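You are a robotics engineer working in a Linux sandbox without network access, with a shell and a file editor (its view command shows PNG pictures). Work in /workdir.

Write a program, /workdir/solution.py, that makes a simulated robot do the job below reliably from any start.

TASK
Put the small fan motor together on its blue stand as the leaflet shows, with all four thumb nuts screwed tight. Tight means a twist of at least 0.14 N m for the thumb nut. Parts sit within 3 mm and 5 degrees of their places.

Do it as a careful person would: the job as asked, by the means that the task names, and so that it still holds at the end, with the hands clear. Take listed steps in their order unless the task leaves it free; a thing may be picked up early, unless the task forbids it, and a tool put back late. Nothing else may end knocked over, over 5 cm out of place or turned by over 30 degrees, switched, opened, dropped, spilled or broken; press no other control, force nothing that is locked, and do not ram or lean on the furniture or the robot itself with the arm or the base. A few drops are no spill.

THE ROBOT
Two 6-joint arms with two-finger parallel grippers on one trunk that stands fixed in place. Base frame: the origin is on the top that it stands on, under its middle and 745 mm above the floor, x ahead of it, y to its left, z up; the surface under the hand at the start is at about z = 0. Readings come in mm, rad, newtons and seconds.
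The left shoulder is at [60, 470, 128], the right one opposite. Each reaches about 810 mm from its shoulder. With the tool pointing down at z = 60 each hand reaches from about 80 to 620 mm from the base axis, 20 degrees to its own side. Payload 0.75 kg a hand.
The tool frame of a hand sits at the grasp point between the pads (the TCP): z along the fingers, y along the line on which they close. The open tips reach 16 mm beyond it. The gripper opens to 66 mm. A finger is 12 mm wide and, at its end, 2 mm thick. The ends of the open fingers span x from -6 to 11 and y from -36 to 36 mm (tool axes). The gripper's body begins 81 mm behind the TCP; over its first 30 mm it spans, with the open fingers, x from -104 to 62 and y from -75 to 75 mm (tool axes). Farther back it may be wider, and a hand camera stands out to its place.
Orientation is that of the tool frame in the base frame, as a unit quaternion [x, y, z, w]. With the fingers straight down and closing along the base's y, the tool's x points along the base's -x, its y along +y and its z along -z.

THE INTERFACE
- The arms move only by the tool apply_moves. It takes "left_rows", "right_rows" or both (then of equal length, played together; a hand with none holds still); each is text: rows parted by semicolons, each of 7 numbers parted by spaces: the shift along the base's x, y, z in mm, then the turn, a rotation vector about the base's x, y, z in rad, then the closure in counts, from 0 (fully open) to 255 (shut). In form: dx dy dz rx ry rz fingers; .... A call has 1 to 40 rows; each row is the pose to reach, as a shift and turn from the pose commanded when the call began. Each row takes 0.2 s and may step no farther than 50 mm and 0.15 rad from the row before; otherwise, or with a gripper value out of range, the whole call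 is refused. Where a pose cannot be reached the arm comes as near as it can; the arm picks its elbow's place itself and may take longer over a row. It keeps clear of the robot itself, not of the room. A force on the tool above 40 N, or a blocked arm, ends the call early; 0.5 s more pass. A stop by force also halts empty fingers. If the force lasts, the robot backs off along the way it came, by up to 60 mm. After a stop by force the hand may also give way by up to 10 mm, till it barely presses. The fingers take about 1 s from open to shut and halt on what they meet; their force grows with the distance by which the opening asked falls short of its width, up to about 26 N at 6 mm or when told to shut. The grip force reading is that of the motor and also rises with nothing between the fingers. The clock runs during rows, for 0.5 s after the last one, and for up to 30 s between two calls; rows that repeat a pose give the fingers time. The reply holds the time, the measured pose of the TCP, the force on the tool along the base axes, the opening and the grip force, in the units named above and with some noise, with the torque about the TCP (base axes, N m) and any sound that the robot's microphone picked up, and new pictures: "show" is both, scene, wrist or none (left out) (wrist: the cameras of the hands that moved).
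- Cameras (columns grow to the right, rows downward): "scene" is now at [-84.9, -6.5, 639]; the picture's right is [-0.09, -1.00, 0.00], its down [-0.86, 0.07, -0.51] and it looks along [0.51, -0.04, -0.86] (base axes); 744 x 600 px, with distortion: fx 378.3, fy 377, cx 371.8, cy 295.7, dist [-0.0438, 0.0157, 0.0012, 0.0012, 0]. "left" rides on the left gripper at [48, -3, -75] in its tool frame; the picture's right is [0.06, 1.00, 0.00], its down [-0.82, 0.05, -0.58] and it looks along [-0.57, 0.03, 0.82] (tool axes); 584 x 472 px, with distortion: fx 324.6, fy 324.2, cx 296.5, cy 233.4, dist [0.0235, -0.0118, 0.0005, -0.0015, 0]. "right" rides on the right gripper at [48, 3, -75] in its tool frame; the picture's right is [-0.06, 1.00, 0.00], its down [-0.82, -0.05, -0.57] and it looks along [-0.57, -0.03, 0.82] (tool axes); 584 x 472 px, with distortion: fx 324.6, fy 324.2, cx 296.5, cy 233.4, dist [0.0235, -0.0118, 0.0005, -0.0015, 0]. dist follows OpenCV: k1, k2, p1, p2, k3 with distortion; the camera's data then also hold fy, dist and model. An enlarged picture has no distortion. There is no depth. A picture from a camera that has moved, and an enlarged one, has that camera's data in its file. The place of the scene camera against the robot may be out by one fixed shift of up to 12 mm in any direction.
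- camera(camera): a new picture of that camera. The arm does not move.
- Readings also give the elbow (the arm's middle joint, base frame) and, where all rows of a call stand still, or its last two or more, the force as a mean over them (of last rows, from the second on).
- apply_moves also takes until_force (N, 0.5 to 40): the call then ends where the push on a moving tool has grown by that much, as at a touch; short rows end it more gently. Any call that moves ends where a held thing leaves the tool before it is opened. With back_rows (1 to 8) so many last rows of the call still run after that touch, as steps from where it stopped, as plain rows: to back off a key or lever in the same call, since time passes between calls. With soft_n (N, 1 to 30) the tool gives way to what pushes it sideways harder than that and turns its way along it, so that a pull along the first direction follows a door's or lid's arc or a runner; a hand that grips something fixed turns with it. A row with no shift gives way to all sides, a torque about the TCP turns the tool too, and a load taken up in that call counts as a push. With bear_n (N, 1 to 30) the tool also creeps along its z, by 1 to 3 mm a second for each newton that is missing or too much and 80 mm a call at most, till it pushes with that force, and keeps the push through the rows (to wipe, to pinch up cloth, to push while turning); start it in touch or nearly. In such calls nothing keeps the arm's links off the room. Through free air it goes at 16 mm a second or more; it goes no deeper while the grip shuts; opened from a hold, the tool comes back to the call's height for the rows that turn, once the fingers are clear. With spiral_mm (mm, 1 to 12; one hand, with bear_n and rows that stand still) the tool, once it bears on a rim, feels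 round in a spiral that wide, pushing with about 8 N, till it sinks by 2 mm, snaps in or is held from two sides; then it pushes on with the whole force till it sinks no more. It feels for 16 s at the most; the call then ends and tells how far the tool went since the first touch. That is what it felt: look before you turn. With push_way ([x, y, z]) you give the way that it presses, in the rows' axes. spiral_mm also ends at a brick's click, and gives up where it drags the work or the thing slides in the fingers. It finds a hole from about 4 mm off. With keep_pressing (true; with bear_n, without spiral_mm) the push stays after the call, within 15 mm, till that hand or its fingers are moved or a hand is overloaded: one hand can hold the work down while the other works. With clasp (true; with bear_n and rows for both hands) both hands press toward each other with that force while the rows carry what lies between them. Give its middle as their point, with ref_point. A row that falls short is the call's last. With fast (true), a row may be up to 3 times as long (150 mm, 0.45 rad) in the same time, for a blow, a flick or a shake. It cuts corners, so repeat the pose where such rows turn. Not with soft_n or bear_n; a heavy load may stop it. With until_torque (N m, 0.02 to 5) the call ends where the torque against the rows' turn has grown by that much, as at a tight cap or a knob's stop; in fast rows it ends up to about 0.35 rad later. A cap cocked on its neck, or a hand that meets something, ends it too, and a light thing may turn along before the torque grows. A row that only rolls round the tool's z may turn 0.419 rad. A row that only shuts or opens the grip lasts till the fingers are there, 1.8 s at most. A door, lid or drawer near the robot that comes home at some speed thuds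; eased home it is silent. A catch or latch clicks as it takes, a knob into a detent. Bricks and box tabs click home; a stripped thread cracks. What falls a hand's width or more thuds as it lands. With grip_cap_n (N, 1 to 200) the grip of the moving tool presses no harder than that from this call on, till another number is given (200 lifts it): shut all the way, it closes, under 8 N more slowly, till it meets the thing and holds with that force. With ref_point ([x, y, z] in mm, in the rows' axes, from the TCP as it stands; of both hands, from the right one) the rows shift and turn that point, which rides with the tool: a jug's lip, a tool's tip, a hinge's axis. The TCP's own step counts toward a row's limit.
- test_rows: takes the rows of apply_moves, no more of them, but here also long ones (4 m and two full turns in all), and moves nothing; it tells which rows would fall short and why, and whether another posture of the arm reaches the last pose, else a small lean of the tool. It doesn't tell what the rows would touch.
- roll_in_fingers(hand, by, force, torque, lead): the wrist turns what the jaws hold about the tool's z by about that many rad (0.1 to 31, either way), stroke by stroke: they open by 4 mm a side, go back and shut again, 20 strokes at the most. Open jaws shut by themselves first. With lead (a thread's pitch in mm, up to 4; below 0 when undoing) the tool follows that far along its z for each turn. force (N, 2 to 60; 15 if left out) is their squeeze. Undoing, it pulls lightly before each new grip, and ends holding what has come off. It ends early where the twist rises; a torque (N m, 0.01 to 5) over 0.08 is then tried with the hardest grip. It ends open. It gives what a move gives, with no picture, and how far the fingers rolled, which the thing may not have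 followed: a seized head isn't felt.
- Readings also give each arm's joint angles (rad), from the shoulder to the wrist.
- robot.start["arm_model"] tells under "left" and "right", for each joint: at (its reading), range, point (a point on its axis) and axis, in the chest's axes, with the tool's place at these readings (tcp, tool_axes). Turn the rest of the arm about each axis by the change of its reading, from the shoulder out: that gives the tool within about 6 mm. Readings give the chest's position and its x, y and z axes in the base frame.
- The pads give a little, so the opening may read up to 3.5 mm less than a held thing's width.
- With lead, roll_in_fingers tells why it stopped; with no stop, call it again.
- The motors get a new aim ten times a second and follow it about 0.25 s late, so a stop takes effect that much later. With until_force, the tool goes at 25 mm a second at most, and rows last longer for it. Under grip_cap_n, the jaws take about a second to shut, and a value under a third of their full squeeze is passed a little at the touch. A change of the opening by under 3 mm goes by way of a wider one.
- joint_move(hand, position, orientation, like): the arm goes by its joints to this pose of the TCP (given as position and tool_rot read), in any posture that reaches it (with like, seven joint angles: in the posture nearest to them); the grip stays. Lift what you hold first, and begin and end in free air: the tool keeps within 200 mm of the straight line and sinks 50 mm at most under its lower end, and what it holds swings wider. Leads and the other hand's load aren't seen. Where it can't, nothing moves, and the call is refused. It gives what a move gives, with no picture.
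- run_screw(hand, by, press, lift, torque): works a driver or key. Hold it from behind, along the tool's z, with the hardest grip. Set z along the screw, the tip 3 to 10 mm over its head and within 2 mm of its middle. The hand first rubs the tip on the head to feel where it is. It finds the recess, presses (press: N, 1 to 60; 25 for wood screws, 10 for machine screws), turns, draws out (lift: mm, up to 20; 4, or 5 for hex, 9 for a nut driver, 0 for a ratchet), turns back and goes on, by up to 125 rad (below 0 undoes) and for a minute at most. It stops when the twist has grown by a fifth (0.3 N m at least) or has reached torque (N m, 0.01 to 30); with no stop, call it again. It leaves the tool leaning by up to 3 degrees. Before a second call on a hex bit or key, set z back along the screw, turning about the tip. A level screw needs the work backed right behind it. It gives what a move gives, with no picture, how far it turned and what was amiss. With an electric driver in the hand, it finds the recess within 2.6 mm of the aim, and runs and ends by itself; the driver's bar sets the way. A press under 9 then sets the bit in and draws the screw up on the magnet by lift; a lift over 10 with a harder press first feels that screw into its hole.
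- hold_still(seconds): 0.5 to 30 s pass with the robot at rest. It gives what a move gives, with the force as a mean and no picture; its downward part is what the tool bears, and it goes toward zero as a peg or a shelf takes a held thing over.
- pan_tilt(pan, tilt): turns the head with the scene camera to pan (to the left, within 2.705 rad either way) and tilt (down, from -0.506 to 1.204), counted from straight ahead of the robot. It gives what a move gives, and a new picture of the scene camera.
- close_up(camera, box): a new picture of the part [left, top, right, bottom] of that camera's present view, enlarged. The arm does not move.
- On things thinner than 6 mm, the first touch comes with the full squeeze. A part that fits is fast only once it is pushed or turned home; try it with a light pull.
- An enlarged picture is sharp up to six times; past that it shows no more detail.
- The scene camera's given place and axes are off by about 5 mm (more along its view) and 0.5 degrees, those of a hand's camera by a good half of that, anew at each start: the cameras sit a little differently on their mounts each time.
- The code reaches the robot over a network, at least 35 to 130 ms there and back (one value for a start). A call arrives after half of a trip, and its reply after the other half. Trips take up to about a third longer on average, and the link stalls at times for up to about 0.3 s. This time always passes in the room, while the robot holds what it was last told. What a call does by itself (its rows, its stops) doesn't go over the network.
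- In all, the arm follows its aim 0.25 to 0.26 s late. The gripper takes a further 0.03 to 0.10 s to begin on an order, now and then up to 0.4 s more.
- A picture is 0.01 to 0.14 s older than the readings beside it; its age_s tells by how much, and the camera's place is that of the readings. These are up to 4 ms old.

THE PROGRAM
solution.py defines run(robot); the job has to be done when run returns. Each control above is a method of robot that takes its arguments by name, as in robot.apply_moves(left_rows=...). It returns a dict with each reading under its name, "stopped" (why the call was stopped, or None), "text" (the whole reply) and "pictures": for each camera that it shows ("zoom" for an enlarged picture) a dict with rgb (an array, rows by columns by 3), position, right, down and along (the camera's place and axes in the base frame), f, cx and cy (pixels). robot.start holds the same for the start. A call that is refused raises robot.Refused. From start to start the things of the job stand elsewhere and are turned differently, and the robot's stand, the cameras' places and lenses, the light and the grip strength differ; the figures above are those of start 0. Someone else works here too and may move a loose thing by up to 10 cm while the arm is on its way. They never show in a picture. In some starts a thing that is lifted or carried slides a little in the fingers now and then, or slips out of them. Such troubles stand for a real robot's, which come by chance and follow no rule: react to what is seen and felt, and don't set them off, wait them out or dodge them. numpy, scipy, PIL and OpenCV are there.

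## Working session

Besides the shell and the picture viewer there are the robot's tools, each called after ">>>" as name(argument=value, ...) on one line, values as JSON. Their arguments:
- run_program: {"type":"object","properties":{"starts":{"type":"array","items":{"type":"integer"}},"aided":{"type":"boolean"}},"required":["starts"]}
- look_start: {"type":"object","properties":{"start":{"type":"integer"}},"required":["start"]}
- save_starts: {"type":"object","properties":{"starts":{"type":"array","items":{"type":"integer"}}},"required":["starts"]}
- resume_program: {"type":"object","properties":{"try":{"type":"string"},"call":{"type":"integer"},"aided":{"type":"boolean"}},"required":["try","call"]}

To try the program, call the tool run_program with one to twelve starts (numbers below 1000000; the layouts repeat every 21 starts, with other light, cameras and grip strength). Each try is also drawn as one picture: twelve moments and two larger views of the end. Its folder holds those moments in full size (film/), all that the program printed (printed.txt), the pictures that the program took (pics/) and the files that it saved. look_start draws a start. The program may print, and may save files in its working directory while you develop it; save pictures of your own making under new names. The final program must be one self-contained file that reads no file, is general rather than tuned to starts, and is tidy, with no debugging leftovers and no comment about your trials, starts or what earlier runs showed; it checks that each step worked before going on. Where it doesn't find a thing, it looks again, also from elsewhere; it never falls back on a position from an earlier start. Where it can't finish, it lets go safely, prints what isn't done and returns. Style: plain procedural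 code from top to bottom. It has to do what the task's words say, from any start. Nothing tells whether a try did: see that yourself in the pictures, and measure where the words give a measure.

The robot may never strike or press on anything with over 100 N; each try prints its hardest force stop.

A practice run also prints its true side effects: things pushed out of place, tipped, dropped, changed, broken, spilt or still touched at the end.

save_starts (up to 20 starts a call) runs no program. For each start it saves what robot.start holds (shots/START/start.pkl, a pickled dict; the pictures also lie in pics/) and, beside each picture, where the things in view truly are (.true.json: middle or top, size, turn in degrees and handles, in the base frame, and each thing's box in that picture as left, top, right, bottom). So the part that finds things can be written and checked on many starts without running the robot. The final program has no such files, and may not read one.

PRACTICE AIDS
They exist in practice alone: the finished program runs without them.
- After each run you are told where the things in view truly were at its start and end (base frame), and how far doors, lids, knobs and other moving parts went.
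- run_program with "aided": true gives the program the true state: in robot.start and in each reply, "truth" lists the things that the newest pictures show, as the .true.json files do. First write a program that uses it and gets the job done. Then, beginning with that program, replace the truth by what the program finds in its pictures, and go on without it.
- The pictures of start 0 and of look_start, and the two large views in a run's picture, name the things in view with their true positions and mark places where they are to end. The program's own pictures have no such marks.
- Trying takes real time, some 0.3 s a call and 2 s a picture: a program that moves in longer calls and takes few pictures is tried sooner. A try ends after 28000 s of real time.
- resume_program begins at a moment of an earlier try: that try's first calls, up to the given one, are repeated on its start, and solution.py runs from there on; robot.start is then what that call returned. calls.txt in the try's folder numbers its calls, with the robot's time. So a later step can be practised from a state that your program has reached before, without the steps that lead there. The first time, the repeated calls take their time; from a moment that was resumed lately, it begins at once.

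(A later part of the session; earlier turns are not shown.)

```bash
cd /workdir && cat src/a_base.py src/b_shapes.py src/c_parts.py
```

```text
"""Puts the small fan motor together on its stand. Lengths are in mm and angles in rad."""
import itertools

import cv2
import numpy as np
from scipy.optimize import least_squares
from scipy.spatial.transform import Rotation

DEG = np.pi / 180
EX, EY, EZ = np.eye(3)


# ---------------------------------------------------------------- poses (4 x 4 matrices)

def norm(v):
    return float(np.linalg.norm(v))


def unit(v):
    return v / (np.linalg.norm(v, axis=-1, keepdims=True) + 1e-12)


def wrap(angle, period=2 * np.pi):
    return (angle + period / 2) % period - period / 2


def rot(vector):
    return cv2.Rodrigues(np.array(vector, float))[0]


def rotvec(R):
    return Rotation.from_matrix(R[:3, :3]).as_rotvec()


def frame(p=(0, 0, 0), R=np.eye(3)):
    T = np.eye(4)
    T[:3, :3], T[:3, 3] = R, p
    return T


def inv(T):
    return frame(-T[:3, :3].T @ T[:3, 3], T[:3, :3].T)


def carry(T, points):
    return np.asarray(points, float) @ T[:3, :3].T + T[:3, 3]


def shifted(T, step):
    return frame(step) @ T


def turned(T, vector, about):
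    R = rot(vector)
    return frame(about - R @ about, R) @ T


def swing(a, b):
    """The shortest rotation vector that takes direction a to direction b."""
    axis = np.cross(a, b)
    return unit(axis) * np.arctan2(norm(axis), a @ b)


def lean(T):
    return float(np.arccos(np.clip(T[2, 2], -1, 1)))


def heading(T):
    R = rot(swing(T[:3, 2], EZ)) @ T[:3, :3]
    return float(np.arctan2(R[1, 0], R[0, 0]))


def between(A, B, share):
    return frame(A[:3, 3] + share * (B[:3, 3] - A[:3, 3]), rot(share * rotvec(B @ inv(A))) @ A[:3, :3])


# ---------------------------------------------------------------- shapes
# A shape has creases (point, tangent, two face normals, bevel, weight), round uprights whose
# outline depends on the view (x, y, radius, foot, top, side) and convex solids (planes).

SIDES = 12
AROUND = np.array([[np.cos(a), np.sin(a), 0] for a in np.arange(SIDES) * 2 * np.pi / SIDES])


def creases(P, T, N1, N2, bevel, weight):
    columns = [np.broadcast_to(v, P.shape) for v in (P, T, N1, N2)]
    return np.column_stack(columns + [np.full(len(P), bevel), np.full(len(P), weight)])


def block(hx, hy, corner, z0, z1, x=0.0, y=0.0, bevel=0.3, step=2.0, rims=(1, 1), sides=True):
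    """An upright prism on a rectangle with rounded corners; rims are the weights of foot and top."""
    P, N, uprights = [], [], []
    signs = [(1, 1), (-1, 1), (-1, -1), (1, -1)]
    centres = [np.array([x + sx * (hx - corner), y + sy * (hy - corner), 0]) for sx, sy in signs]
    for k in range(4):
        count = int(corner * np.pi / 2 / step + 0.55)
        for a in (k + (np.arange(count) + 0.5) / max(count, 1)) * np.pi / 2:
            N.append([np.cos(a), np.sin(a), 0])
            P.append(centres[k])
        side = centres[(k + 1) % 4] - centres[k]
        count = int(norm(side) / step + 0.55)
        for share in (np.arange(count) + 0.5) / max(count, 1):
            N.append([np.cos((k + 1) * np.pi / 2), np.sin((k + 1) * np.pi / 2), 0])
            P.append(centres[k] + share * side)
        if sides and hx > corner:
            uprights.append([*centres[k][:2], corner, z0 + bevel, z1 - bevel, *signs[k], step])
    if sides and hx <= corner:
        uprights.append([x, y, corner, z0 + bevel, z1 - bevel, 0, 0, step])
    N = np.array(N)
    P = np.array(P) + (corner - bevel) * N
    edges = [creases(P + (z - up * bevel) * EZ, np.cross(EZ, N), N, up * EZ, bevel, weight)
             for z, up, weight in ((z0, -1, rims[0]), (z1, 1, rims[1])) if weight]
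    reach = np.abs(AROUND[:, :2]) @ [hx - corner, hy - corner] + 0.966 * corner + AROUND[:, :2] @ [x, y]
    planes = np.vstack([np.column_stack([AROUND, reach]), [[0, 0, 1, z1], [0, 0, -1, -z0]]])
    planes[:, 3] -= 0.15 + 0.4 * bevel
    return {"creases": edges, "uprights": uprights, "solids": [planes]}


def rod(r, z0, z1, x=0.0, y=0.0, **options):
    return block(r, r, r, z0, z1, x, y, **options)


def hole(r, z, x=0.0, y=0.0, ry=None, up=1, step=1.0, weight=1.0):
    """The rim of a round or oval opening in a level face."""
    ry = ry or r
    count = 4 * int((r + ry) * np.pi / 4 / step + 0.55)
    a = (np.arange(count) + 0.5) * 2 * np.pi / count
    P = np.column_stack([x + r * np.cos(a), y + ry * np.sin(a), z + 0 * a])
    T = unit(np.column_stack([-r * np.sin(a), ry * np.cos(a), 0 * a]))
    return {"creases": [creases(P, T, up * EZ, up * EZ, 0.0, weight)], "uprights": [], "solids": []}


def tube(r, height, bore, outer, inner):
    """A tube with chamfers of the given sizes on its outer and inner rims."""
    a = np.arange(0, 2 * np.pi, 2 * np.pi / int(7 * r + 0.55))
    out = np.column_stack([np.cos(a), np.sin(a), 0 * a])
    edges = []
    for up, z in ((EZ, height), (-EZ, 0)):
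        for radius, depth, n1, n2 in ((r, outer, out, out + up), (r - outer, 0, out + up, up),
                                      (bore + inner, 0, up, up - out), (bore, inner, up - out, -out)):
            edges.append(creases(radius * out + z * EZ - depth * up, np.cross(EZ, out), unit(n1), unit(n2), 0.0, 1.0))
    shape = rod(r, outer, height - outer, bevel=0.0, step=0.7, rims=(0, 0))
    return {**shape, "creases": edges, "solids": rod(r, inner, height - inner, bevel=0.0)["solids"]}


def join(*shapes):
    return {key: [item for shape in shapes for item in shape[key]] for key in ("creases", "uprights", "solids")}


def placed_solids(shape, T):
    return [np.column_stack([s[:, :3] @ T[:3, :3].T, s[:, 3] + s[:, :3] @ T[:3, :3].T @ T[:3, 3]])
            for s in shape["solids"]]


def moved(shape, step):
    x, y, z = step
    return {"creases": [c + np.r_[step, np.zeros(11)] for c in shape["creases"]],
            "uprights": [np.add(u, [x, y, 0, z, z, 0, 0, 0]) for u in shape["uprights"]],
            "solids": placed_solids(shape, frame(step))}


def hidden(P, eye, solids):
    """Which of the points have a solid between them and the eye."""
    out = np.zeros(len(P), bool)
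    for s in solids:
        room = s[:, 3:] - s[:, :3] @ P.T
        rate = room - (s[:, 3] - s[:, :3] @ eye)[:, None]
        t = room / np.where(np.abs(rate) < 1e-9, 1e-9, rate)
        out |= np.where(rate < -1e-9, t, 0).max(0).clip(0) < np.where(rate >= -1e-9, t, 1).min(0).clip(max=1)
    return out


def outline(shape, eye):
    """Points, tangents and weights of a shape's edges as seen from the eye, all in its own axes."""
    c = np.vstack(shape["creases"])
    P, T, N1, N2, bevel, weight = c[:, :3], c[:, 3:6], c[:, 6:9], c[:, 9:12], c[:, 12], c[:, 13]
    sight = unit(eye - P)
    a, b = (N1 * sight).sum(1), (N2 * sight).sum(1)
    both = (a > 0) & (b > 0)
    out = unit(np.where(both[:, None], N1 + N2, N1 * np.abs(b)[:, None] + N2 * np.abs(a)[:, None]))
    faint = (bevel > 0.15) | (np.abs((N1 * N2).sum(1) - 0.7) < 0.2)
    points, tangents = [P + bevel[:, None] * out], [T]
    weights = [weight * (np.maximum(a, b) > 0.12) * np.where(both & faint, 0.3, 1.0)]
    for x, y, r, z0, z1, sx, sy, step in shape["uprights"]:
        towards = np.arctan2(eye[1] - y, eye[0] - x)
        spread = np.arccos(min(1.0, r / (np.hypot(eye[0] - x, eye[1] - y) + 1e-9)))
        count = int((z1 - z0) / step + 1.05)
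        z = z0 + (np.arange(count) + 0.5) * (z1 - z0) / count
        for angle in (towards - spread, towards + spread):
            nx, ny = np.cos(angle), np.sin(angle)
            points.append(np.column_stack([x + r * nx + 0 * z, y + r * ny + 0 * z, z]))
            tangents.append(np.tile(EZ, (count, 1)))
            weights.append(np.full(count, float(spread > 0.5 and nx * sx >= 0 and ny * sy >= 0)))
    return np.vstack(points), np.vstack(tangents), np.concatenate(weights)


# ---------------------------------------------------------------- the motor's parts and the fingers
# Each part has its origin in the middle of its foot, with z up.

BOARD_TOP = 9.0
STUDS = [(24.0, 24.0), (-24.0, 24.0), (-24.0, -24.0), (24.0, -24.0)]
STUD_TOP, SHAFT_TOP = 118.0, 152.0


def vents(at, length, z):
    return join(*[hole(3.05, z, x=s * at, ry=length) for s in (1, -1)],
                *[hole(length, z, y=s * at, ry=3.05) for s in (1, -1)])


def stud_holes(z):
    return join(*[hole(2.74, z, x, y, step=0.8) for x, y in STUDS])


def solid_only(shape):
    return {**shape, "creases": [], "uprights": []}


STAND = join(block(54.7, 69.7, 1, 0, 15.8, bevel=1, step=3, rims=(0.2, 0.7)),
             block(31.7, 47.8, 1, 15.8, 30.2, bevel=1, step=3, rims=(0.2, 0.7)),
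             block(29, 29, 5.2, 30.2, 38, bevel=0.1, rims=(0.3, 1)), vents(21, 8.05, 38), hole(7.36, 38),
             *[rod(5, 38, 58, x, y, rims=(0, 1), step=1.5) for x, y in STUDS],
             *[rod(2.27, 58, STUD_TOP, x, y, bevel=1.2, rims=(0, 1), step=1.3) for x, y in STUDS],
             *[block(7, 10, 0.5, 38, 40.6, 0, y) for y in (36, -36)])
SHAPES = {
    "bush": tube(7, 14.2, 4.18, 0.62, 1.0),
    "ring": tube(13, 9.5, 7.64, 1.0, 1.0),
    "spacer": tube(7, 9.5, 4.24, 0.6, 1.0),
    "stator": join(block(29, 29, 5.3, 7, 27, bevel=0.1, step=1.5), stud_holes(27), hole(15.4, 27, weight=0.4),
                   {**rod(24.8, 27, 34.8, bevel=3, rims=(0, 0.4), sides=False), "solids": []},
                   *[solid_only(rod(4.6, 0.5, 33.5, *(21 * way[:2]))) for way in AROUND]),
    "rotor": join(rod(4, 0, 14, bevel=1, step=1, rims=(1, 0)), rod(6.4, 14, 24.3, step=1, rims=(1, 0)),
                  rod(15, 24.3, 43.9, bevel=1, step=1), rod(4, 43.9, 118.2, bevel=1, step=1, rims=(0, 1))),
    "bell": join(block(29, 29, 5.2, 10, 18, bevel=0.1, step=1.5), stud_holes(18), vents(21, 8.05, 18),
                 hole(7.36, 18), *[rod(5, 0, 10, x, y, rims=(1, 0), step=1.2) for x, y in STUDS]),
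    "cover": join(rod(43.75, 0.5, 13.9, bevel=0.6), rod(11.4, 13.9, 25.5, bevel=0.6, step=1, rims=(0, 1)),
                  hole(4.83, 25.5), stud_holes(13.9), vents(31, 8.7, 13.9)),
    "nut": join(rod(5.15, 0.3, 12.8, bevel=1.2, step=0.7, rims=(1, 0)), rod(9.8, 12.8, 22, bevel=0.6, step=0.8),
                hole(3.33, 22, step=0.5)),
}
TIP = np.array([3.45, 0.0, 16.4])


def fingers(width):
    """The two fingers in the tool's axes, at an opening; their solids are a little too large."""
    edges, solids = [], []
    for side in (1, -1):
        mirror = np.array([1, side, 1])
        back, front = np.array([-1.5, width / 2 - 0.1, 16.3]), np.array([8.4, width / 2, 16.4])
        for start, run, count in ((back, front - back, 14), (back, 36 * np.array([-0.367, 0.102, -1]), 36),
                                  (front + 1.37 * EY, 30 * np.array([0.193, 0.454, -1]), 36)):
            P = (start + run * (np.arange(count)[:, None] + 0.5) / count) * mirror
            edges.append(creases(P, unit(run * mirror), -EZ, -EZ, 0.0, 1.0))
        faces = (((-1, 0, 0.367), back), ((1, 0, 0.193), front), ((0, -1, -0.102), front),
                 ((0, 1, 0.454), front + 1.37 * EY), ((0, 0, 1), front), ((0, 0, -1), -81 * EZ), ((0, 1, 0), front + 27 * EY))
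        knuckle = (((1, 0, 0), 29 * EX), ((-1, 0, 0), 0 * EX), ((0, -1, 0), front + 5 * EY),
                   ((0, 1, 0), front + 27 * EY), ((0.66, 0, 0.75), (19, 0, -33)), ((0, 0, -1), -58 * EZ))
        solids += [np.array([[*(np.array(n) * mirror), np.dot(n, p) + 0.5] for n, p in planes])
                   for planes in (faces, knuckle)]
    return {"creases": edges, "uprights": [], "solids": solids}
```

```bash
cd /workdir && cat src/d_fit.py src/e_kin.py
```

```text
# ---------------------------------------------------------------- fitting shapes to pictures

def make_view(picture, pose=None):
    """A picture with its camera; pose replaces the camera's given place where it is known better."""
    given = frame(picture["position"], np.column_stack([picture[k] for k in ("right", "down", "along")]))
    given[:3, :3] = Rotation.from_matrix(given[:3, :3]).as_matrix()
    rgb = np.ascontiguousarray(picture["rgb"])
    f, cx, cy = picture["f"], picture["cx"], picture["cy"]
    if picture.get("dist") is not None:
        lens = np.array([[f, 0, cx], [0, picture["fy"], cy], [0, 0, 1]])
        rgb = cv2.undistort(rgb, lens, np.array(picture["dist"]), None, np.array([[f, 0, cx], [0, f, cy], [0, 0, 1]]))
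    return {"rgb": rgb, "image": cv2.GaussianBlur(rgb.astype(np.float32), (0, 0), 0.8), "f": f, "c": np.array([cx, cy]),
            "given": given, "pose": given if pose is None else pose, "screens": []}


def project(view, points):
    local = carry(inv(view["pose"]), points)
    return view["c"] + view["f"] * local[..., :2] / np.maximum(local[..., 2:], 1.0)


def ray(view, pixel):
    d = (np.asarray(pixel, float) - view["c"]) / view["f"]
    return unit(np.concatenate([d, np.ones(d.shape[:-1] + (1,))], -1) @ view["pose"][:3, :3].T)


def at_height(view, pixel, z):
    d = ray(view, pixel)
    return view["pose"][:3, 3] + d * ((z - view["pose"][2, 3]) / np.minimum(d[..., 2:], -1e-3))


def in_picture(view, uv, margin=3):
    height, width = view["rgb"].shape[:2]
    return (uv >= margin).all(-1) & (uv[..., 0] < width - margin) & (uv[..., 1] < height - margin)


def seen_edges(shape, T, view):
    """Those edge points of a shape at pose T that the view can show, in the shape's axes."""
    eye = view["pose"][:3, 3]
    own_eye = carry(inv(T), eye)
    P, tangent, weight = outline(shape, own_eye)
    keep = np.flatnonzero((weight > 0) & in_picture(view, project(view, carry(T, P))))
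    keep = keep[~hidden(P[keep], own_eye, shape["solids"])]
    keep = keep[~hidden(carry(T, P[keep]), eye, view["screens"])]
    return P[keep], tangent[keep], weight[keep]


def drawn(view, T, P, tangent):
    """Pixels of edge points and the directions across the edges."""
    uv = project(view, carry(T, P))
    along = unit(project(view, carry(T, P + 0.1 * tangent)) - uv)
    return uv, along[:, ::-1] * [1, -1]


def sample(image, uv):
    return cv2.remap(image, uv.astype(np.float32), None, cv2.INTER_LINEAR, borderMode=cv2.BORDER_REPLICATE)


def nearest_edges(view, uv, across, reach):
    """For each pixel, the signed distance to the most likely edge across it, and that edge's clarity."""
    steps = np.arange(-int(reach) - 3, int(reach) + 4)
    line = uv[:, None] + steps[None, :, None] * across[:, None]
    along = across[:, None, ::-1] * [1, -1]
    left, middle, right = (sample(view["image"], line + k * along) for k in (-1.5, 0, 1.5))
    profile = (left + middle + right) / 3
    slope = np.linalg.norm(profile[:, 2:] - profile[:, :-2], axis=2) / 2
    askew = np.linalg.norm(right - left, axis=2)[:, 2:-2] / 3
    before, peak, after = slope[:, :-2], slope[:, 1:-1], slope[:, 2:]
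    clarity = np.clip(peak - 1.5 * askew - 0.4, 0, None) * 100 / (profile[:, 2:-2].mean(2) + 25)
    clarity = clarity / (clarity + 5) * ((peak >= before) & (peak > after))
    best = np.argmax(clarity * np.exp(-(steps[2:-2] / reach) ** 2), 1)
    before, peak, after, clarity = (v[np.arange(len(uv)), best] for v in (before, peak, after, clarity))
    fine = 0.5 * (after - before) / np.maximum(2 * peak - before - after, 1e-6)
    return steps[2:-2][best] + fine.clip(-0.5, 0.5), clarity


def edge_rates(view, points, across, about):
    """Pixels that edge points move across their edges for a shift and for a turn about a point."""
    local = carry(inv(view["pose"]), points)
    slant = -(across * local[:, :2]).sum(1) / local[:, 2]
    rate = (np.column_stack([across, slant]) * (view["f"] / local[:, 2:])) @ view["pose"][:3, :3].T
    return np.hstack([rate, np.cross(points - about, rate)])


def belief(T, shift, turn, about=None, axes=np.eye(3)):
    """What is expected of a pose: T, give or take so much shift and turn along and about the axes."""
    scale = np.concatenate([np.broadcast_to(shift, 3), np.broadcast_to(turn, 3)])
    return {"pose": T, "point": carry(inv(T), T[:3, 3] if about is None else about),
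            "root": np.kron(np.eye(2), axes.T) / scale[:, None]}


def fit(shape, T, views, expected, reaches=(8, 5, 3, 2, 1.5)):
    """Moves a shape until its edges lie on those of the pictures. Gives its pose and how well they agree."""
    agreement = 0.0
    for reach in reaches:
        found = []
        for view in views:
            P, tangent, weight = seen_edges(shape, T, view)
            if len(P) > 5:
                uv, across = drawn(view, T, P, tangent)
                scale = view["f"] / norm(carry(T, P.mean(0)) - view["pose"][:3, 3])
                blur = max(1.0, 0.17 * scale)
                gap, clarity = nearest_edges(view, uv, across, reach * blur)
                found.append((view, P, across, uv + gap[:, None] * across, weight, clarity, blur))
        if not found:
            return T, 0.0
        for _ in range(4):
            about = carry(T, expected["point"])
            off = np.r_[about - carry(expected["pose"], expected["point"]), rotvec(T @ inv(expected["pose"]))]
            H = expected["root"].T @ expected["root"]
            g = -H @ off
            hits = total = 0.0
            for view, P, across, target, weight, clarity, blur in found:
                points = carry(T, P)
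                miss = ((target - project(view, points)) * across).sum(1) / blur
                J = edge_rates(view, points, across, about) / blur
                w = weight * clarity / (1 + (miss / (0.5 * reach)) ** 2) ** 2 / (0.6 * reach) ** 2
                H, g = H + J.T @ (J * w[:, None]), g + J.T @ (w * miss)
                hits += (weight * np.minimum(1, 4 * clarity) * np.exp(-(miss / 1.3) ** 2)).sum()
                total += weight.sum()
            step = np.linalg.solve(H, g)
            T = shifted(turned(T, step[3:], about), step[:3])
            agreement = hits / (total + 8)
    return T, float(agreement)


def slope_maps(view, shrink):
    """The clarity of edges in eight directions, in a picture made smaller by the factor."""
    if ("slopes", shrink) not in view:
        image = cv2.resize(view["image"], None, fx=1 / shrink, fy=1 / shrink, interpolation=cv2.INTER_AREA)
        gx, gy = (cv2.Sobel(image, -1, *order) / 8 for order in ((1, 0), (0, 1)))
        xx, xy, yy = (gx * gx).sum(2), (gx * gy).sum(2), (gy * gy).sum(2)
        angles = np.arange(8) * np.pi / 8
        slopes = np.array([np.sqrt(np.abs(xx * c * c + 2 * xy * c * s + yy * s * s))
                           for c, s in zip(np.cos(angles), np.sin(angles))], np.float32)
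        clear = (slopes - 1.5 * np.roll(slopes, 4, 0) - 0.5).clip(0) * 100 / (image.mean(2) + 25)
        view["slopes", shrink] = np.array([cv2.GaussianBlur(c / (c + 6), (0, 0), 1.0) for c in clear])
    return view["slopes", shrink]


def slide(shape, T, view, reach, shrink=2):
    """Searches across the line of sight, up to reach mm, for the place where the shape's edges show best."""
    P, tangent, weight = seen_edges(shape, T, view)
    if len(P) < 10:
        return T, 0.0
    thin = slice(None, None, len(P) // 500 + 1)
    uv, across = drawn(view, T, P[thin], tangent[thin])
    eye = view["pose"][:3, 3]
    n = int(reach * view["f"] / norm(carry(T, P.mean(0)) - eye) / shrink) + 1
    maps = np.pad(slope_maps(view, shrink), ((0, 0), (n, n + 2), (n, n + 2)))
    way = np.round(np.arctan2(across[:, 1], across[:, 0]) * 8 / np.pi).astype(int) % 8
    score = np.zeros((2 * n + 1, 2 * n + 1), np.float32)
    for (u, v), k, w in zip(((uv + 0.5) / shrink).astype(int), way, weight[thin]):
        score += w * maps[k, v:v + 2 * n + 1, u:u + 2 * n + 1]
    dv, du = np.unravel_index(np.argmax(score), score.shape)
    middle = uv.mean(0)
    turn = swing(ray(view, middle), ray(view, middle + shrink * np.array([du - n, dv - n])))
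    return turned(T, turn, eye), float(score.max() / weight[thin].sum())


# ---------------------------------------------------------------- the arms' geometry

SIDE = {"left": -1, "right": 1}
OTHER = {"left": "right", "right": "left"}
SHOULDER = {"left": np.array([60.0, 470, 128]), "right": np.array([60.0, -470, 128])}
UPPER_ARM, CROOK, FOREARM, HAND_LENGTH = 305.85, 0.19595, 300.0, 199.75
LOWEST = np.array([-2.9, -1.6, 0.36, -2.6, 0.3, -2.95])
HIGHEST = np.array([2.9, 1.17, 2.95, 2.6, 2.14, 2.95])


def forward(hand, q):
    """The tool's pose at six joint angles, and its shift and turn for a turn of each joint."""
    s = SIDE[hand]
    links = ((s * EZ, 0 * EZ), (EY, UPPER_ARM * np.array([np.sin(CROOK), 0, np.cos(CROOK)])), (EY, FOREARM * EZ),
             (s * EZ, 0 * EZ), (EY, HAND_LENGTH * EZ), (s * EZ, 0 * EZ))
    p, R, points, axes = SHOULDER[hand], np.eye(3), [], []
    for (axis, link), angle in zip(links, q):
        points.append(p)
        axes.append(R @ axis)
        R = R @ rot(axis * angle)
        p = p + R @ link
    return frame(p, R), np.hstack([np.cross(axes, p - np.array(points)), axes]).T


def backward(hand, T):
    """Joint angles for a pose of the tool, with the elbow up; the arm is stretched if it is too far."""
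    s = SIDE[hand]
    wrist = T[:3, 3] - HAND_LENGTH * T[:3, 2] - SHOULDER[hand]
    reach = norm(wrist)
    bearing, slope = np.arctan2(wrist[1], wrist[0]), np.arctan2(np.hypot(*wrist[:2]), wrist[2])
    a = np.arccos(np.clip((UPPER_ARM ** 2 + reach ** 2 - FOREARM ** 2) / (2 * UPPER_ARM * reach), -1, 1))
    b = np.arccos(np.clip((FOREARM ** 2 + reach ** 2 - UPPER_ARM ** 2) / (2 * FOREARM * reach), -1, 1))
    M = (rot(bearing * EZ) @ rot((slope + b) * EY)).T @ T[:3, :3]
    return np.array([s * bearing, slope - a - CROOK, a + b + CROOK, s * np.arctan2(M[1, 2], M[0, 2]),
                     np.arccos(np.clip(M[2, 2], -1, 1)), s * np.arctan2(M[2, 1], -M[2, 0])])
```

```bash
cd /workdir && cat src/f_arm.py src/g_look.py
```

```text
# ---------------------------------------------------------------- moving an arm
# "cell" holds the robot, its latest readings and all that is known of the arms and the things.
# An arm's errors are six joint offsets, a shift of its base, and a shift and turn of its camera.

FRICTION = np.array([2.5, 11, 8, 3, 2.5, 3]) * 1e-3
ERROR_SIZES = np.array([0.02] * 3 + [0.04] * 3 + [8.0] * 3 + [0.4] * 3 + [0.003] * 3)
FULL_OPENING = 66.0


def ask(cell, control, **arguments):
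    reply = getattr(cell["robot"], control)(**arguments)
    cell["reading"].update(reply)
    return reply


def read_pose(cell, hand):
    reading = cell["reading"]
    return frame(reading[hand + "_position"], Rotation.from_quat(reading[hand + "_tool_rot"]).as_matrix())


def read_angles(cell, hand):
    """The joints' coarse readings, refined by the reading of the tool's pose."""
    q = np.delete(cell["reading"][hand + "_joint angles"], 2)
    (T, J), read = forward(hand, q), read_pose(cell, hand)
    noise = np.diag([100.0] * 3 + [1.5] * 3) ** 2
    return q + J.T @ np.linalg.solve(J @ J.T + noise, np.r_[(read - T)[:3, 3], rotvec(read @ inv(T))])


def opening(cell, hand):
    return cell["reading"][hand + "_gripper_width"]


def corrected(hand, q, errors):
    return shifted(forward(hand, q + errors[:6])[0], errors[6:9])


def tool_pose(cell, hand):
    """Where the tool truly is."""
    return corrected(hand, read_angles(cell, hand), cell[hand]["errors"])


def angles_for(cell, hand, T):
    """What the joints read when the tool truly is at the pose."""
    errors = cell[hand]["errors"]
    return backward(hand, shifted(T, -errors[6:9])) - errors[:6]


def sag(hand, q):
    """How far beyond its place each joint is to be aimed so that it bears the arm's weight."""
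    T, J = forward(hand, q)
    lever = J[2] + np.cross(J[3:].T, -90 * T[:3, 2])[:, 2]
    lever[1:3] -= 126 * np.sin(q[1] + q[2]) + np.array([382 * np.sin(q[1] + CROOK), 0])
    return lever * np.array([0, 2.1, 2.0, 9, 6, 0]) * 1e-5


def jump(cell, hand, T):
    """Goes by the joints to a pose in free air, after which the arm's aim is known exactly."""
    q = angles_for(cell, hand, T)
    q = q + sag(hand, q)
    aim = forward(hand, q)[0]
    ask(cell, "joint_move", hand=hand, position=aim[:3, 3].tolist(), like=np.insert(q, 2, 0).tolist(),
        orientation=Rotation.from_matrix(aim[:3, :3]).as_quat().tolist())
    cell[hand]["aim"] = q


def play(cell, hand, aims, widths=None, **options):
    """Takes the arm through a list of joint aims, a row for each, and the fingers through openings."""
    arm = cell[hand]
    widths = np.broadcast_to(arm["width"] if widths is None else widths, len(aims))
    for first in range(0, len(aims), 40):
        start, rows = forward(hand, arm["aim"])[0], []
        for q, width in zip(aims[first:first + 40], widths[first:]):
            T = forward(hand, q)[0]
            counts = round(255 * (1 - np.clip(width / FULL_OPENING, 0, 1)))
            rows.append("%.3f %.3f %.3f %.6f %.6f %.6f %d" % (*(T - start)[:3, 3], *rotvec(T @ inv(start)), counts))
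        reply = ask(cell, "apply_moves", **{hand + "_rows": "; ".join(rows)}, **options)
        arm["aim"], arm["width"] = np.array(q), float(width)
        if reply["stopped"]:
            arm["aim"], arm["aim unsure"] = read_angles(cell, hand), True
            raise RuntimeError("the %s arm was stopped: %s" % (hand, reply["stopped"]))


def set_fingers(cell, hand, width, rows=2, **options):
    play(cell, hand, [cell[hand]["aim"]] * rows, width, **options)


def line(A, B, step):
    count = int(max(norm((B - A)[:3, 3]) / step, norm(rotvec(B @ inv(A))) / min(0.12, step / 200))) + 1
    return [between(A, B, (k + 1) / count) for k in range(count)]


def aims_along(cell, hand, path):
    """Aims that take the soft joints along a path of angles, against weight and friction."""
    arm = cell[hand]
    before = read_angles(cell, hand)
    lead = np.clip(arm["aim"] - before - sag(hand, before) - arm["bias"], -FRICTION, FRICTION)
    aims = []
    for q in path:
        lead = np.clip(lead + 5 * (q - before), -FRICTION, FRICTION)
        aims.append(q + sag(hand, q) + arm["bias"] + lead)
        before = q
    return aims


def glide(cell, hand, poses, step=20.0, widths=None):
    """Moves the tool in straight lines through true poses, by so many mm a row."""
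    poses = [tool_pose(cell, hand)] + list(poses)
    path = [angles_for(cell, hand, T) for A, B in zip(poses, poses[1:]) for T in line(A, B, step)]
    play(cell, hand, aims_along(cell, hand, path), widths)


def shaken(aim, size, count):
    """Aims that swing about one aim by less and less, which frees the joints from their friction."""
    return [aim + size * (-1) ** k * (1 - k / count) for k in range(count + 1)]


def relax(cell, hand, T):
    """Brings all joints to rest at a pose in free air, and notes how far they hang from their aims."""
    arm = cell[hand]
    q = angles_for(cell, hand, T)
    play(cell, hand, shaken(q + sag(hand, q) + arm["bias"], np.array([14, 28, -28, 24, 24, 24]) * 1e-3, 10))
    arm["bias"] = arm["bias"] + 0.6 * (q - read_angles(cell, hand))


# ---------------------------------------------------------------- looking through a hand's camera

COARSE = (14, 10, 8, 5, 3, 2, 1.5)


def new_arm(cell, hand):
    """What is known of an arm at first. The camera's true seat follows from where it sees the fingers."""
    view = make_view(cell["robot"].start["pictures"][hand])
    view["pose"] = seat = inv(read_pose(cell, hand)) @ view["given"]
    shape = {**fingers(opening(cell, hand)), "solids": []}
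    T, agreement = max((fit(shape, slide(shape, frame(seat[:3, 2] * depth), view, 8)[0], [view],
                            belief(frame(), 4, 0.006), COARSE) for depth in (-5, 0, 5)), key=lambda found: found[1])
    return {"seat": inv(T) @ seat if agreement > 0.6 else seat, "lens": {key: view[key] for key in ("f", "c", "rgb")},
            "errors": np.zeros(15), "sightings": [], "bias": np.zeros(6), "width": FULL_OPENING,
            "aim": read_angles(cell, hand), "aim unsure": True, "holds": None}


def camera_seat(arm, errors):
    return arm["seat"] @ frame(errors[9:12], rot(errors[12:]))


def enlarged(cell, camera, lens, point, radius):
    """An enlarged view of what lies within a radius of a point."""
    height, width = lens["rgb"].shape[:2]
    half = np.clip(lens["f"] * radius / norm(point - lens["pose"][:3, 3]), height / 12, height / 2 - 1)
    half = half * np.array([width / height, 1])
    middle = np.clip(project(lens, point), half, [width, height] - half)
    reply = ask(cell, "close_up", camera=camera, box=np.r_[middle - half, middle + half].tolist())
    return make_view(reply["pictures"]["zoom"], lens["pose"])


def look(cell, hand, point, radius):
    arm, T = cell[hand], tool_pose(cell, hand)
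    view = enlarged(cell, hand, {**arm["lens"], "pose": T @ camera_seat(arm, arm["errors"])}, point, radius)
    view["screens"] = placed_solids(fingers(opening(cell, hand)), T)
    view["tool"], view["angles"] = T, read_angles(cell, hand)
    return view


def learn_errors(cell, hand):
    """Finds the arm's errors that best explain where its camera has seen the stand."""
    arm, middle = cell[hand], 70 * EZ

    def misses(scaled):
        errors, out = scaled * ERROR_SIZES, []
        for q, seen in arm["sightings"][:6] + arm["sightings"][6:][-12:]:
            off = inv(cell["stand"]) @ corrected(hand, q, errors) @ camera_seat(arm, errors) @ seen
            miss = np.r_[(carry(off, middle) - middle) / 0.3, rotvec(off) / 0.002]
            out.append(miss / (1 + miss @ miss / 25) ** 0.25)
        return np.concatenate(out + [scaled])

    arm["errors"] = least_squares(misses, arm["errors"] / ERROR_SIZES, method="lm", ftol=1e-4).x * ERROR_SIZES


def sight_stand(cell, hand, doubt):
    """Looks at the stand, which is expected within so many mm, and improves the arm's model with it."""
    S = cell["stand"]
    view = look(cell, hand, carry(S, 50 * EZ), 90)
    rolls = (-0.05, 0, 0.05) if doubt > 10 else (0,)
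    guesses = [slide(STAND, turned(S, view["pose"][:3, 2] * roll, S[:3, 3]), view, doubt, 4)[0] for roll in rolls]
    T, agreement = max((fit(STAND, guess, [view], belief(S, 20, 0.2), COARSE) for guess in guesses),
                       key=lambda found: found[1])
    print("stand", hand, round(agreement, 2), carry(T, 70 * EZ) - carry(S, 70 * EZ), rotvec(T @ inv(S)) / DEG)  # DEV
    if agreement > 0.5:
        cell[hand]["sightings"].append((view["angles"], inv(view["pose"]) @ T))
        learn_errors(cell, hand)
    return agreement > 0.5


def pointing(bearing, tilt):
    """The tool's axes with the fingers closing level and leaning out towards a bearing."""
    return rot(bearing * EZ) @ rot((np.pi - tilt) * EY)


def bearing_of(hand, point):
    return float(np.arctan2(*(point - SHOULDER[hand])[1::-1]))
```

```bash
cd /workdir && cat dev/lib.py dev/x0.py dev/x1.py
```

```text
import sys,pickle,json,glob,os,time
for f in sorted(glob.glob('/workdir/src/[a-y]_*.py')): exec(compile(open(f).read(),f,'exec'))
np.set_printoptions(precision=2,suppress=True,linewidth=200)
def loadpic(f):
    p=json.load(open(f[:-4]+'.json')); p={k:(np.array(v) if isinstance(v,list) else v) for k,v in p.items()}; p['rgb']=cv2.imread(f)[:,:,::-1]; return p
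def rpose(r,h): return frame(r[h+'_position'],Rotation.from_quat(r[h+'_tool_rot']).as_matrix())
def overlay(v,shape,T,k=2,im=None,col=(0,255,0)):
    if im is None: im=cv2.resize(v['rgb'][:,:,::-1],None,fx=k,fy=k,interpolation=cv2.INTER_CUBIC)
    P,t,w=seen_edges(shape,T,v)
    for (u,vv),ww in zip(project(v,carry(T,P)),w): cv2.circle(im,(int(round((u+.5)*k-.5)),int(round((vv+.5)*k-.5))),1 if k>1.5 else 0,col if ww>.6 else (255,255,0),-1)
    return im
import pickle,os,time
np.set_printoptions(precision=2,suppress=True,linewidth=200)
NP=[0]
def draw(view,items,name):
    k=1.5;im=cv2.resize(view['rgb'][:,:,::-1],None,fx=k,fy=k,interpolation=cv2.INTER_CUBIC)
    for shape,T in items:
        P,t,w=seen_edges(shape,T,view)
        for (u,v) in project(view,carry(T,P)): cv2.circle(im,(int(round((u+.5)*k-.5)),int(round((v+.5)*k-.5))),1,(0,255,0),-1)
    NP[0]+=1;cv2.imwrite('d%03d_%s.jpg'%(NP[0],name),im)
def xtravel(cell,hand,T,z=230):
    A=tool_pose(cell,hand);A1=shifted(A,EZ*max(0,z-A[2,3]));B1=shifted(T,EZ*max(0,z-T[2,3]))
    def ang(X):
        q=angles_for(cell,hand,X)
        while q[2]<.4: X=shifted(X,-5*unit((X[:3,3]-SHOULDER[hand])*[1,1,0]));q=angles_for(cell,hand,X)
        return q
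    qa,qb=ang(A1),ang(B1);n=int(max(np.abs(qa-qb).sum()/.12,np.abs(qa-qb)[:3].sum()/.06))+1
    path=[ang(X) for X in line(A,A1,25)]+[qa+(qb-qa)*(k+1)/n for k in range(n)]+[ang(X) for X in line(B1,T,25)]
    play(cell,hand,aims_along(cell,hand,path))
def xstart(robot,hands=('left','right')):
    cell={'robot':robot,'reading':dict(robot.start)}
    cell['truth']=robot.start['truth']
    S=[t for t in robot.start['truth'] if 'stand' in t['name']][0]['centre'];cell['stand']=frame([S[0],S[1],9])
    for h in SIDE: cell[h]=new_arm(cell,h)
    for h in SIDE: jump(cell,h,frame([250,-430*SIDE[h],300],pointing(0,0)))
    for h in hands:
        c=carry(cell['stand'],50*EZ);b=bearing_of(h,c)
        for db,tilt,dist in ((0,20,260),(-.7,30,210),(.7,30,210),(0,10,190)):
            R=pointing(b+db,tilt*DEG);eye=c-dist*(R@rot(-22*DEG*EY)@EZ)
            xtravel(cell,h,frame(eye-R@cell[h]['seat'][:3,3],R),200);sight_stand(cell,h,30)
        print(cell[h]['errors']*np.r_[[1000]*6,[1]*6,[1000]*3])
        if h!=hands[-1]: xtravel(cell,h,frame([250,-430*SIDE[h],300],pointing(0,0)))
    return cell
def xsave(cell,name):
    pickle.dump({k:v for k,v in cell.items() if k not in('robot','reading')},open(name+'.pkl','wb'));print('saved',name,'time',cell['reading']['time'])
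def xload(robot,path):
    cell=pickle.load(open(path,'rb'));cell.update(robot=robot,reading=dict(robot.start));return cell
def xfind(cell,key,k=0):
    t=[t for t in cell['truth'] if key in t['name']][k]
    return frame([*t['centre'][:2],t['foot_top_z'][0]],rot(t['yaw']*DEG*EZ))
def xgrasp(P,bearing,tilt,h,c):
    R=pointing(bearing,tilt);return frame(P[:3,3]+h*EZ-R@np.array(c),R)
def xtruth(cell,key):
    return [(t['centre'],t['tilt'],t['yaw']) for t in cell['reading'].get('truth',[]) if key in t['name']]
def xsee(cell,hand,kind,P,h,r,name,doubt=0,shift=3,turn=.2,screens=[]):
    v=look(cell,hand,carry(P,h*EZ),r);v['screens']+=screens;sh=SHAPES[kind]
    G=slide(sh,P,v,doubt,2)[0] if doubt else P
    T,a=fit(sh,G,[v],belief(P,shift,turn,carry(P,h*EZ)),COARSE);draw(v,[(sh,T)],name)
    print('  see',name,'%.2f'%a,'moved',carry(T,h*EZ)-carry(P,h*EZ),'axis',T[:2,2]/DEG,'in hand',carry(inv(v['tool'])@T,h*EZ),(inv(v['tool'])@T)[:2,2]/DEG)
    return T
def xscene(cell,p,r):
    lens=make_view(cell['scene']) if 'scene' in cell else None
    v=enlarged(cell,'scene',lens,p,r);draw(v,[],'scene')
def xinfo(cell,h,s=''):
    r=cell['reading'];print('  ',s,'w',r[h+'_gripper_width'],'gf',r[h+'_finger_force'],'F',r[h+'_wrist_force'],'M',r[h+'_torque'],'t',r['time'],[l for l in r['text'].split('\n') if 'sound' in l.lower() or 'heard' in l.lower()])
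def landing(cell,hand,held,goal,yaw):
    q=read_angles(cell,hand);e=cell[hand]['errors'];q1=q.copy()
    for _ in range(2):
        T=corrected(hand,q1,e)@held;F,J=forward(hand,q1+e[:6]);J[:3]+=np.cross(J[3:].T,F[:3,:3]@held[:3,3]).T
        q1[1]+=(goal[2,3]-T[2,3])/J[2,1]
    T=corrected(hand,q1,e)@held
    off=np.r_[(goal-T)[:3,3],rotvec(goal@inv(T))]
    W=np.array([10,10,10,60,60,100*yaw+5]);js=[1,3,4,5];dq=np.zeros(6)
    dq[js]=np.linalg.lstsq(J[:,js]*W[:,None],off*W,rcond=None)[0]
    return q1,dq,off
def steady(cell,hand,held,goal,tol,yaw=0):
    arm=cell[hand]
    for k in range(10):
        q=read_angles(cell,hand);q1,dq,off=landing(cell,hand,held,goal,yaw)
        wrong=np.abs(dq*[0,0,0,200,200,30 if yaw else 15])>.7*tol
        if not wrong.any() or k==9 or (norm(off[:2])<tol and abs(off[5])*yaw<.012): print('    steady',k,off[:2],off[3:]/DEG);return q1
        aim=np.where(wrong,q+dq+sag(hand,q)+arm['bias'],arm['aim'])
        play(cell,hand,shaken(aim,wrong*0.02,10))
        arm['bias']=arm['bias']+.5*wrong*(q+dq-read_angles(cell,hand))
def stroke(cell,hand,held,goal,n=4):
    arm=cell[hand];q1,dq,off=landing(cell,hand,held,goal,0);a=arm['aim'].copy();b=a.copy()
    b[1]=(q1+sag(hand,q1)+arm['bias']+FRICTION)[1]
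    play(cell,hand,[a+(b-a)*(k+1)/n for k in range(n)])
def where(cell,hand,held,s=''):
    T=inv(cell['stand'])@tool_pose(cell,hand)@held;arm=cell[hand]
    print('  ',s,T[:3,3],T[:2,2]/DEG,'%.1f'%(heading(T)/DEG),'lag',np.round((arm['aim']-read_angles(cell,hand)-sag(hand,arm['aim'])-arm['bias'])*1000),'F',cell['reading'][hand+'_wrist_force'],'w',opening(cell,hand))
    return T
def xpick(cell,h,kind,P,b,tilt,hh,c,width,mid,r,z=200,back=25):
    G=xgrasp(P,b,tilt*DEG,hh,c);cell[h]['width']=width
    H=shifted(G,-back*G[:3,2]);xtravel(cell,h,H,z)
    P=xsee(cell,h,kind,P,mid,r+5,'table',5,(3,3,.5),(.01,.01,.1) if kind!='cover' else .2)
    if kind in('stator','bell'): b=b+wrap(heading(P)-b,np.pi/2)
    G=xgrasp(P,b,tilt*DEG,hh,c);G=turned(G,swing(EZ,P[:3,2]),P[:3,3]);H=shifted(G,14*EZ);glide(cell,h,[H],8);relax(cell,h,H)
    steady(cell,h,frame(c),G@frame(c),2.0,1);stroke(cell,h,frame(c),G@frame(c));print('at grasp',(tool_pose(cell,h)-G)[:3,3])
    set_fingers(cell,h,0,2);xinfo(cell,h,'shut');K=inv(tool_pose(cell,h))@P;K=shifted(K,-EY*carry(K,hh*EZ)[1])
    glide(cell,h,[shifted(G,30*EZ)],8)
    return inv(tool_pose(cell,h))@xsee(cell,h,kind,tool_pose(cell,h)@K,mid,r,'up',0,1,.03)
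def xput(cell,h,kind,K,bearing,stages,z1,mid,r,xy=(0,0),yaw=0,zin=135,zt=170,release=True):
    S=cell['stand'];c=S[:3,3]+[*xy,0]
    def at(z):
        T=frame(c+z*EZ)@inv(K);a=wrap(bearing*DEG+np.pi/2-np.arctan2(T[1,1],T[0,1]))
        if yaw: a=a-wrap(a,np.pi/2)
        return frame(c+z*EZ,rot(a*EZ))
    xtravel(cell,h,at(zin)@inv(K),zt);where(cell,h,K,'over')
    for z0,zn in zip(stages,list(stages[1:])+[None]):
        glide(cell,h,[at(z0+7)@inv(K)],8);where(cell,h,K,'hover')
        if z0==stages[0]:
            relax(cell,h,at(z0+8)@inv(K));where(cell,h,K,'relaxed')
        v=look(cell,h,carry(S,70*EZ),80);v['screens']+=placed_solids(SHAPES[kind],v['tool']@K)+cell.get('built',[]);T,a=fit(STAND,S,[v],belief(S,2,.003,carry(S,45*EZ)));draw(v,[(STAND,T)],'stand')
        d=carry(T,z0*EZ)-carry(S,z0*EZ);print('  stand %.2f'%a,d)
        if a<.5: d*=0
        if z0==152:
            R=xsee(cell,h,'rotor',frame(S[:3,3]+34*EZ),100,25,'shaft',0,1.5,.02,placed_solids(SHAPES[kind],v['tool']@K)+cell['built']);d=(carry(R,118*EZ)-carry(S,152*EZ))*[1,1,0]
        K=inv(tool_pose(cell,h))@xsee(cell,h,kind,tool_pose(cell,h)@K,mid,r,'hover',0,1,.03,placed_solids(STAND,S))
        steady(cell,h,K,shifted(at(z0),d),.5,yaw);stroke(cell,h,K,shifted(at(z0-7),d));where(cell,h,K,'stroke')
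    glide(cell,h,[at(z1)@inv(K)],4);where(cell,h,K,'down')
    stroke(cell,h,K,at(z1-5));where(cell,h,K,'stroke')
    xsee(cell,h,kind,tool_pose(cell,h)@K,mid,r,'in',0,1,.03,placed_solids(STAND,S))
    if not release: return K
    stroke(cell,h,K,at(z1+4));set_fingers(cell,h,opening(cell,h)+8)
    T=tool_pose(cell,h);glide(cell,h,[shifted(T,30*EZ)],8);P=xsee(cell,h,kind,at(z1),mid,r+5,'done',0,3,.1,placed_solids(STAND,S)+cell.get('built',[]));print(kind,'DONE',inv(S)@P[:,3],xtruth(cell,kind))
    cell['built']=cell.get('built',[])+(placed_solids(SHAPES[kind],P) if kind!='rotor' else [])
    glide(cell,h,[shifted(T,max(30,195-T[2,3])*EZ)],15)
def run(robot):
    cell=xstart(robot,())
    jump(cell,'left',frame([330,300,260],pointing(-90*DEG,58*DEG)));V=[]
    for b,w in ((0,66),(90,66),(90,10),(180,20)):
        xtravel(cell,'right',frame([330,-40,190],pointing(b*DEG,0)),0);set_fingers(cell,'right',w)
        T=tool_pose(cell,'right');v=look(cell,'left',carry(T,-110*EZ),150);V.append((v,T))
    pickle.dump(V,open('v.pkl','wb'))
```

```bash
cd /workdir && ls shots/0 shots/0/pics runs runs/014* | head -120; cat shots/0/pics/*scene*.true.json | head -60
```

```text
runs:
003_start0
004_start0
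005_start0
006_start0
007_start0
007_start1
007_start2
008_start1
009_start18
009_start9
010_start0
011_start0
012_start0
013_start0
014_start0
015_start0
016_start0
016_start21
016_start42
017_start0
017_start21
017_start42
018_start0

runs/014_start0:
calls.txt
d001_table.jpg
d002_up.jpg
d003_stand.jpg
d004_shaft.jpg
d005_hover.jpg
d006_in.jpg
d007_done.jpg
d008_table.jpg
d009_up.jpg
d010_stand.jpg
d011_shaft.jpg
d012_hover.jpg
d013_stand.jpg
d014_hover.jpg
d015_in.jpg
d016_done.jpg
d017_table.jpg
d018_up.jpg
d019_stand.jpg
d020_shaft.jpg
d021_hover.jpg
d022_stand.jpg
d023_hover.jpg
d024_in.jpg
d025_done.jpg
d026_table.jpg
d027_up.jpg
d028_stand.jpg
d029_hover.jpg
d030_in.jpg
d031_done.jpg
d032_table.jpg
d033_up.jpg
d034_stand.jpg
d035_hover.jpg
d036_stand.jpg
d037_hover.jpg
d038_stand.jpg
d039_hover.jpg
d040_in.jpg
d041_done.jpg
film
film.png
pics
printed.txt
s4.pkl
solution.py

shots/0:
pics
start.pkl

shots/0/pics:
000_left.json
000_left.png
000_left.true.json
000_right.json
000_right.png
000_right.true.json
000_scene.json
000_scene.png
000_scene.true.json
{"time_s": 0.0, "things": [{"name": "bronze bush", "centre": [421.0, 113.0, 16.0], "size": [14.0, 14.0, 14.0], "yaw": 125.0, "tilt": 0, "foot_top_z": [9.0, 23.0], "box": [289, 240, 296, 249]}, {"name": "felt oil ring", "centre": [482.0, 20.0, 14.0], "size": [26.0, 26.0, 9.0], "yaw": -1.0, "tilt": 0, "foot_top_z": [9.0, 18.0], "box": [331, 214, 343, 226]}, {"name": "bronze bush", "centre": [459.0, 61.0, 16.0], "size": [14.0, 14.0, 14.0], "yaw": 116.0, "tilt": 0, "foot_top_z": [9.0, 23.0], "box": [314, 224, 321, 233]}, {"name": "felt oil ring", "centre": [261.0, 268.0, 14.0], "size": [26.0, 26.0, 9.0], "yaw": -3.0, "tilt": 0, "foot_top_z": [9.0, 18.0], "box": [198, 311, 214, 325]}, {"name": "copper wound stator", "centre":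 [278.0, 175.0, 26.0], "size": [58.0, 58.0, 34.0], "yaw": 3.0, "tilt": 0, "foot_top_z": [9.0, 43.0], "box": [237, 286, 273, 321]}, {"name": "rotor", "centre": [178.0, -207.0, 59.0], "size": [30.0, 30.0, 118.0], "yaw": 99.0, "tilt": 0, "foot_top_z": [0.0, 118.0], "box": [463, 312, 488, 347]}, {"name": "shaft spacer", "centre": [452.0, 359.0, 5.0], "size": [14.0, 14.0, 9.0], "yaw": 79.0, "tilt": 0, "foot_top_z": [0.0, 9.0], "box": [174, 239, 182, 247]}, {"name": "end bell", "centre": [101.0, 72.0, 9.0], "size": [58.0, 58.0, 18.0], "yaw": 11.0, "tilt": 0, "foot_top_z": [0.0, 18.0], "box": [291, 375, 332, 420]}, {"name": "round vented cover", "centre": [479.0, -285.0, 19.0], "size": [88.0, 88.0, 26.0], "yaw": -72.0, "tilt": 10, "foot_top_z": [-2.0, 39.0], "box": [455, 200, 494, 231]}, {"name": "thumb nut", "centre": [275.0, 90.0, 20.0], "size": [20.0, 20.0, 22.0], "yaw": 87.0, "tilt": 0, "foot_top_z": [9.0, 31.0], "box": [295, 296, 307, 308]}, {"name": "thumb nut", "centre": [489.0, -110.0, 20.0], "size": [20.0, 20.0, 22.0], "yaw": 100.0, "tilt": 0, "foot_top_z": [9.0, 31.0], "box": [392, 206, 401, 218]}, {"name": "thumb nut", "centre": [292.0, -235.0, 20.0], "size": [20.0, 20.0, 22.0], "yaw": -117.0, "tilt": 0, "foot_top_z": [9.0, 31.0], "box": [468, 277, 480, 290]}, {"name": "thumb nut", "centre": [446.0, -29.0, 20.0], "size": [20.0, 20.0, 22.0], "yaw": 162.0, "tilt": 0, "foot_top_z": [9.0, 31.0], "box": [355, 223, 365, 234]}, {"name": "motor stand", "centre": [353.0, 20.0, 68.0], "size": [140.0, 110.0, 118.0], "yaw": -90.0, "tilt": 0, "foot_top_z": [9.0, 127.0], "box": [302, 219, 376, 295]}, {"name": "motor parts board", "centre": [363.0, 20.0, 13.0], "size": [620.0, 270.0, 25.0], "yaw": -90.0, "tilt": 0, "foot_top_z": [0.0, 25.0], "box": [170, 211, 507, 339]}, {"name": "motor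 leaflet", "centre": [621.0, 17.0, 133.0], "size": [420.0, 193.0, 265.0], "yaw": -93.0, "tilt": 0, "foot_top_z": [0.0, 265.0], "box": [214, 52, 439, 212]}]}
```

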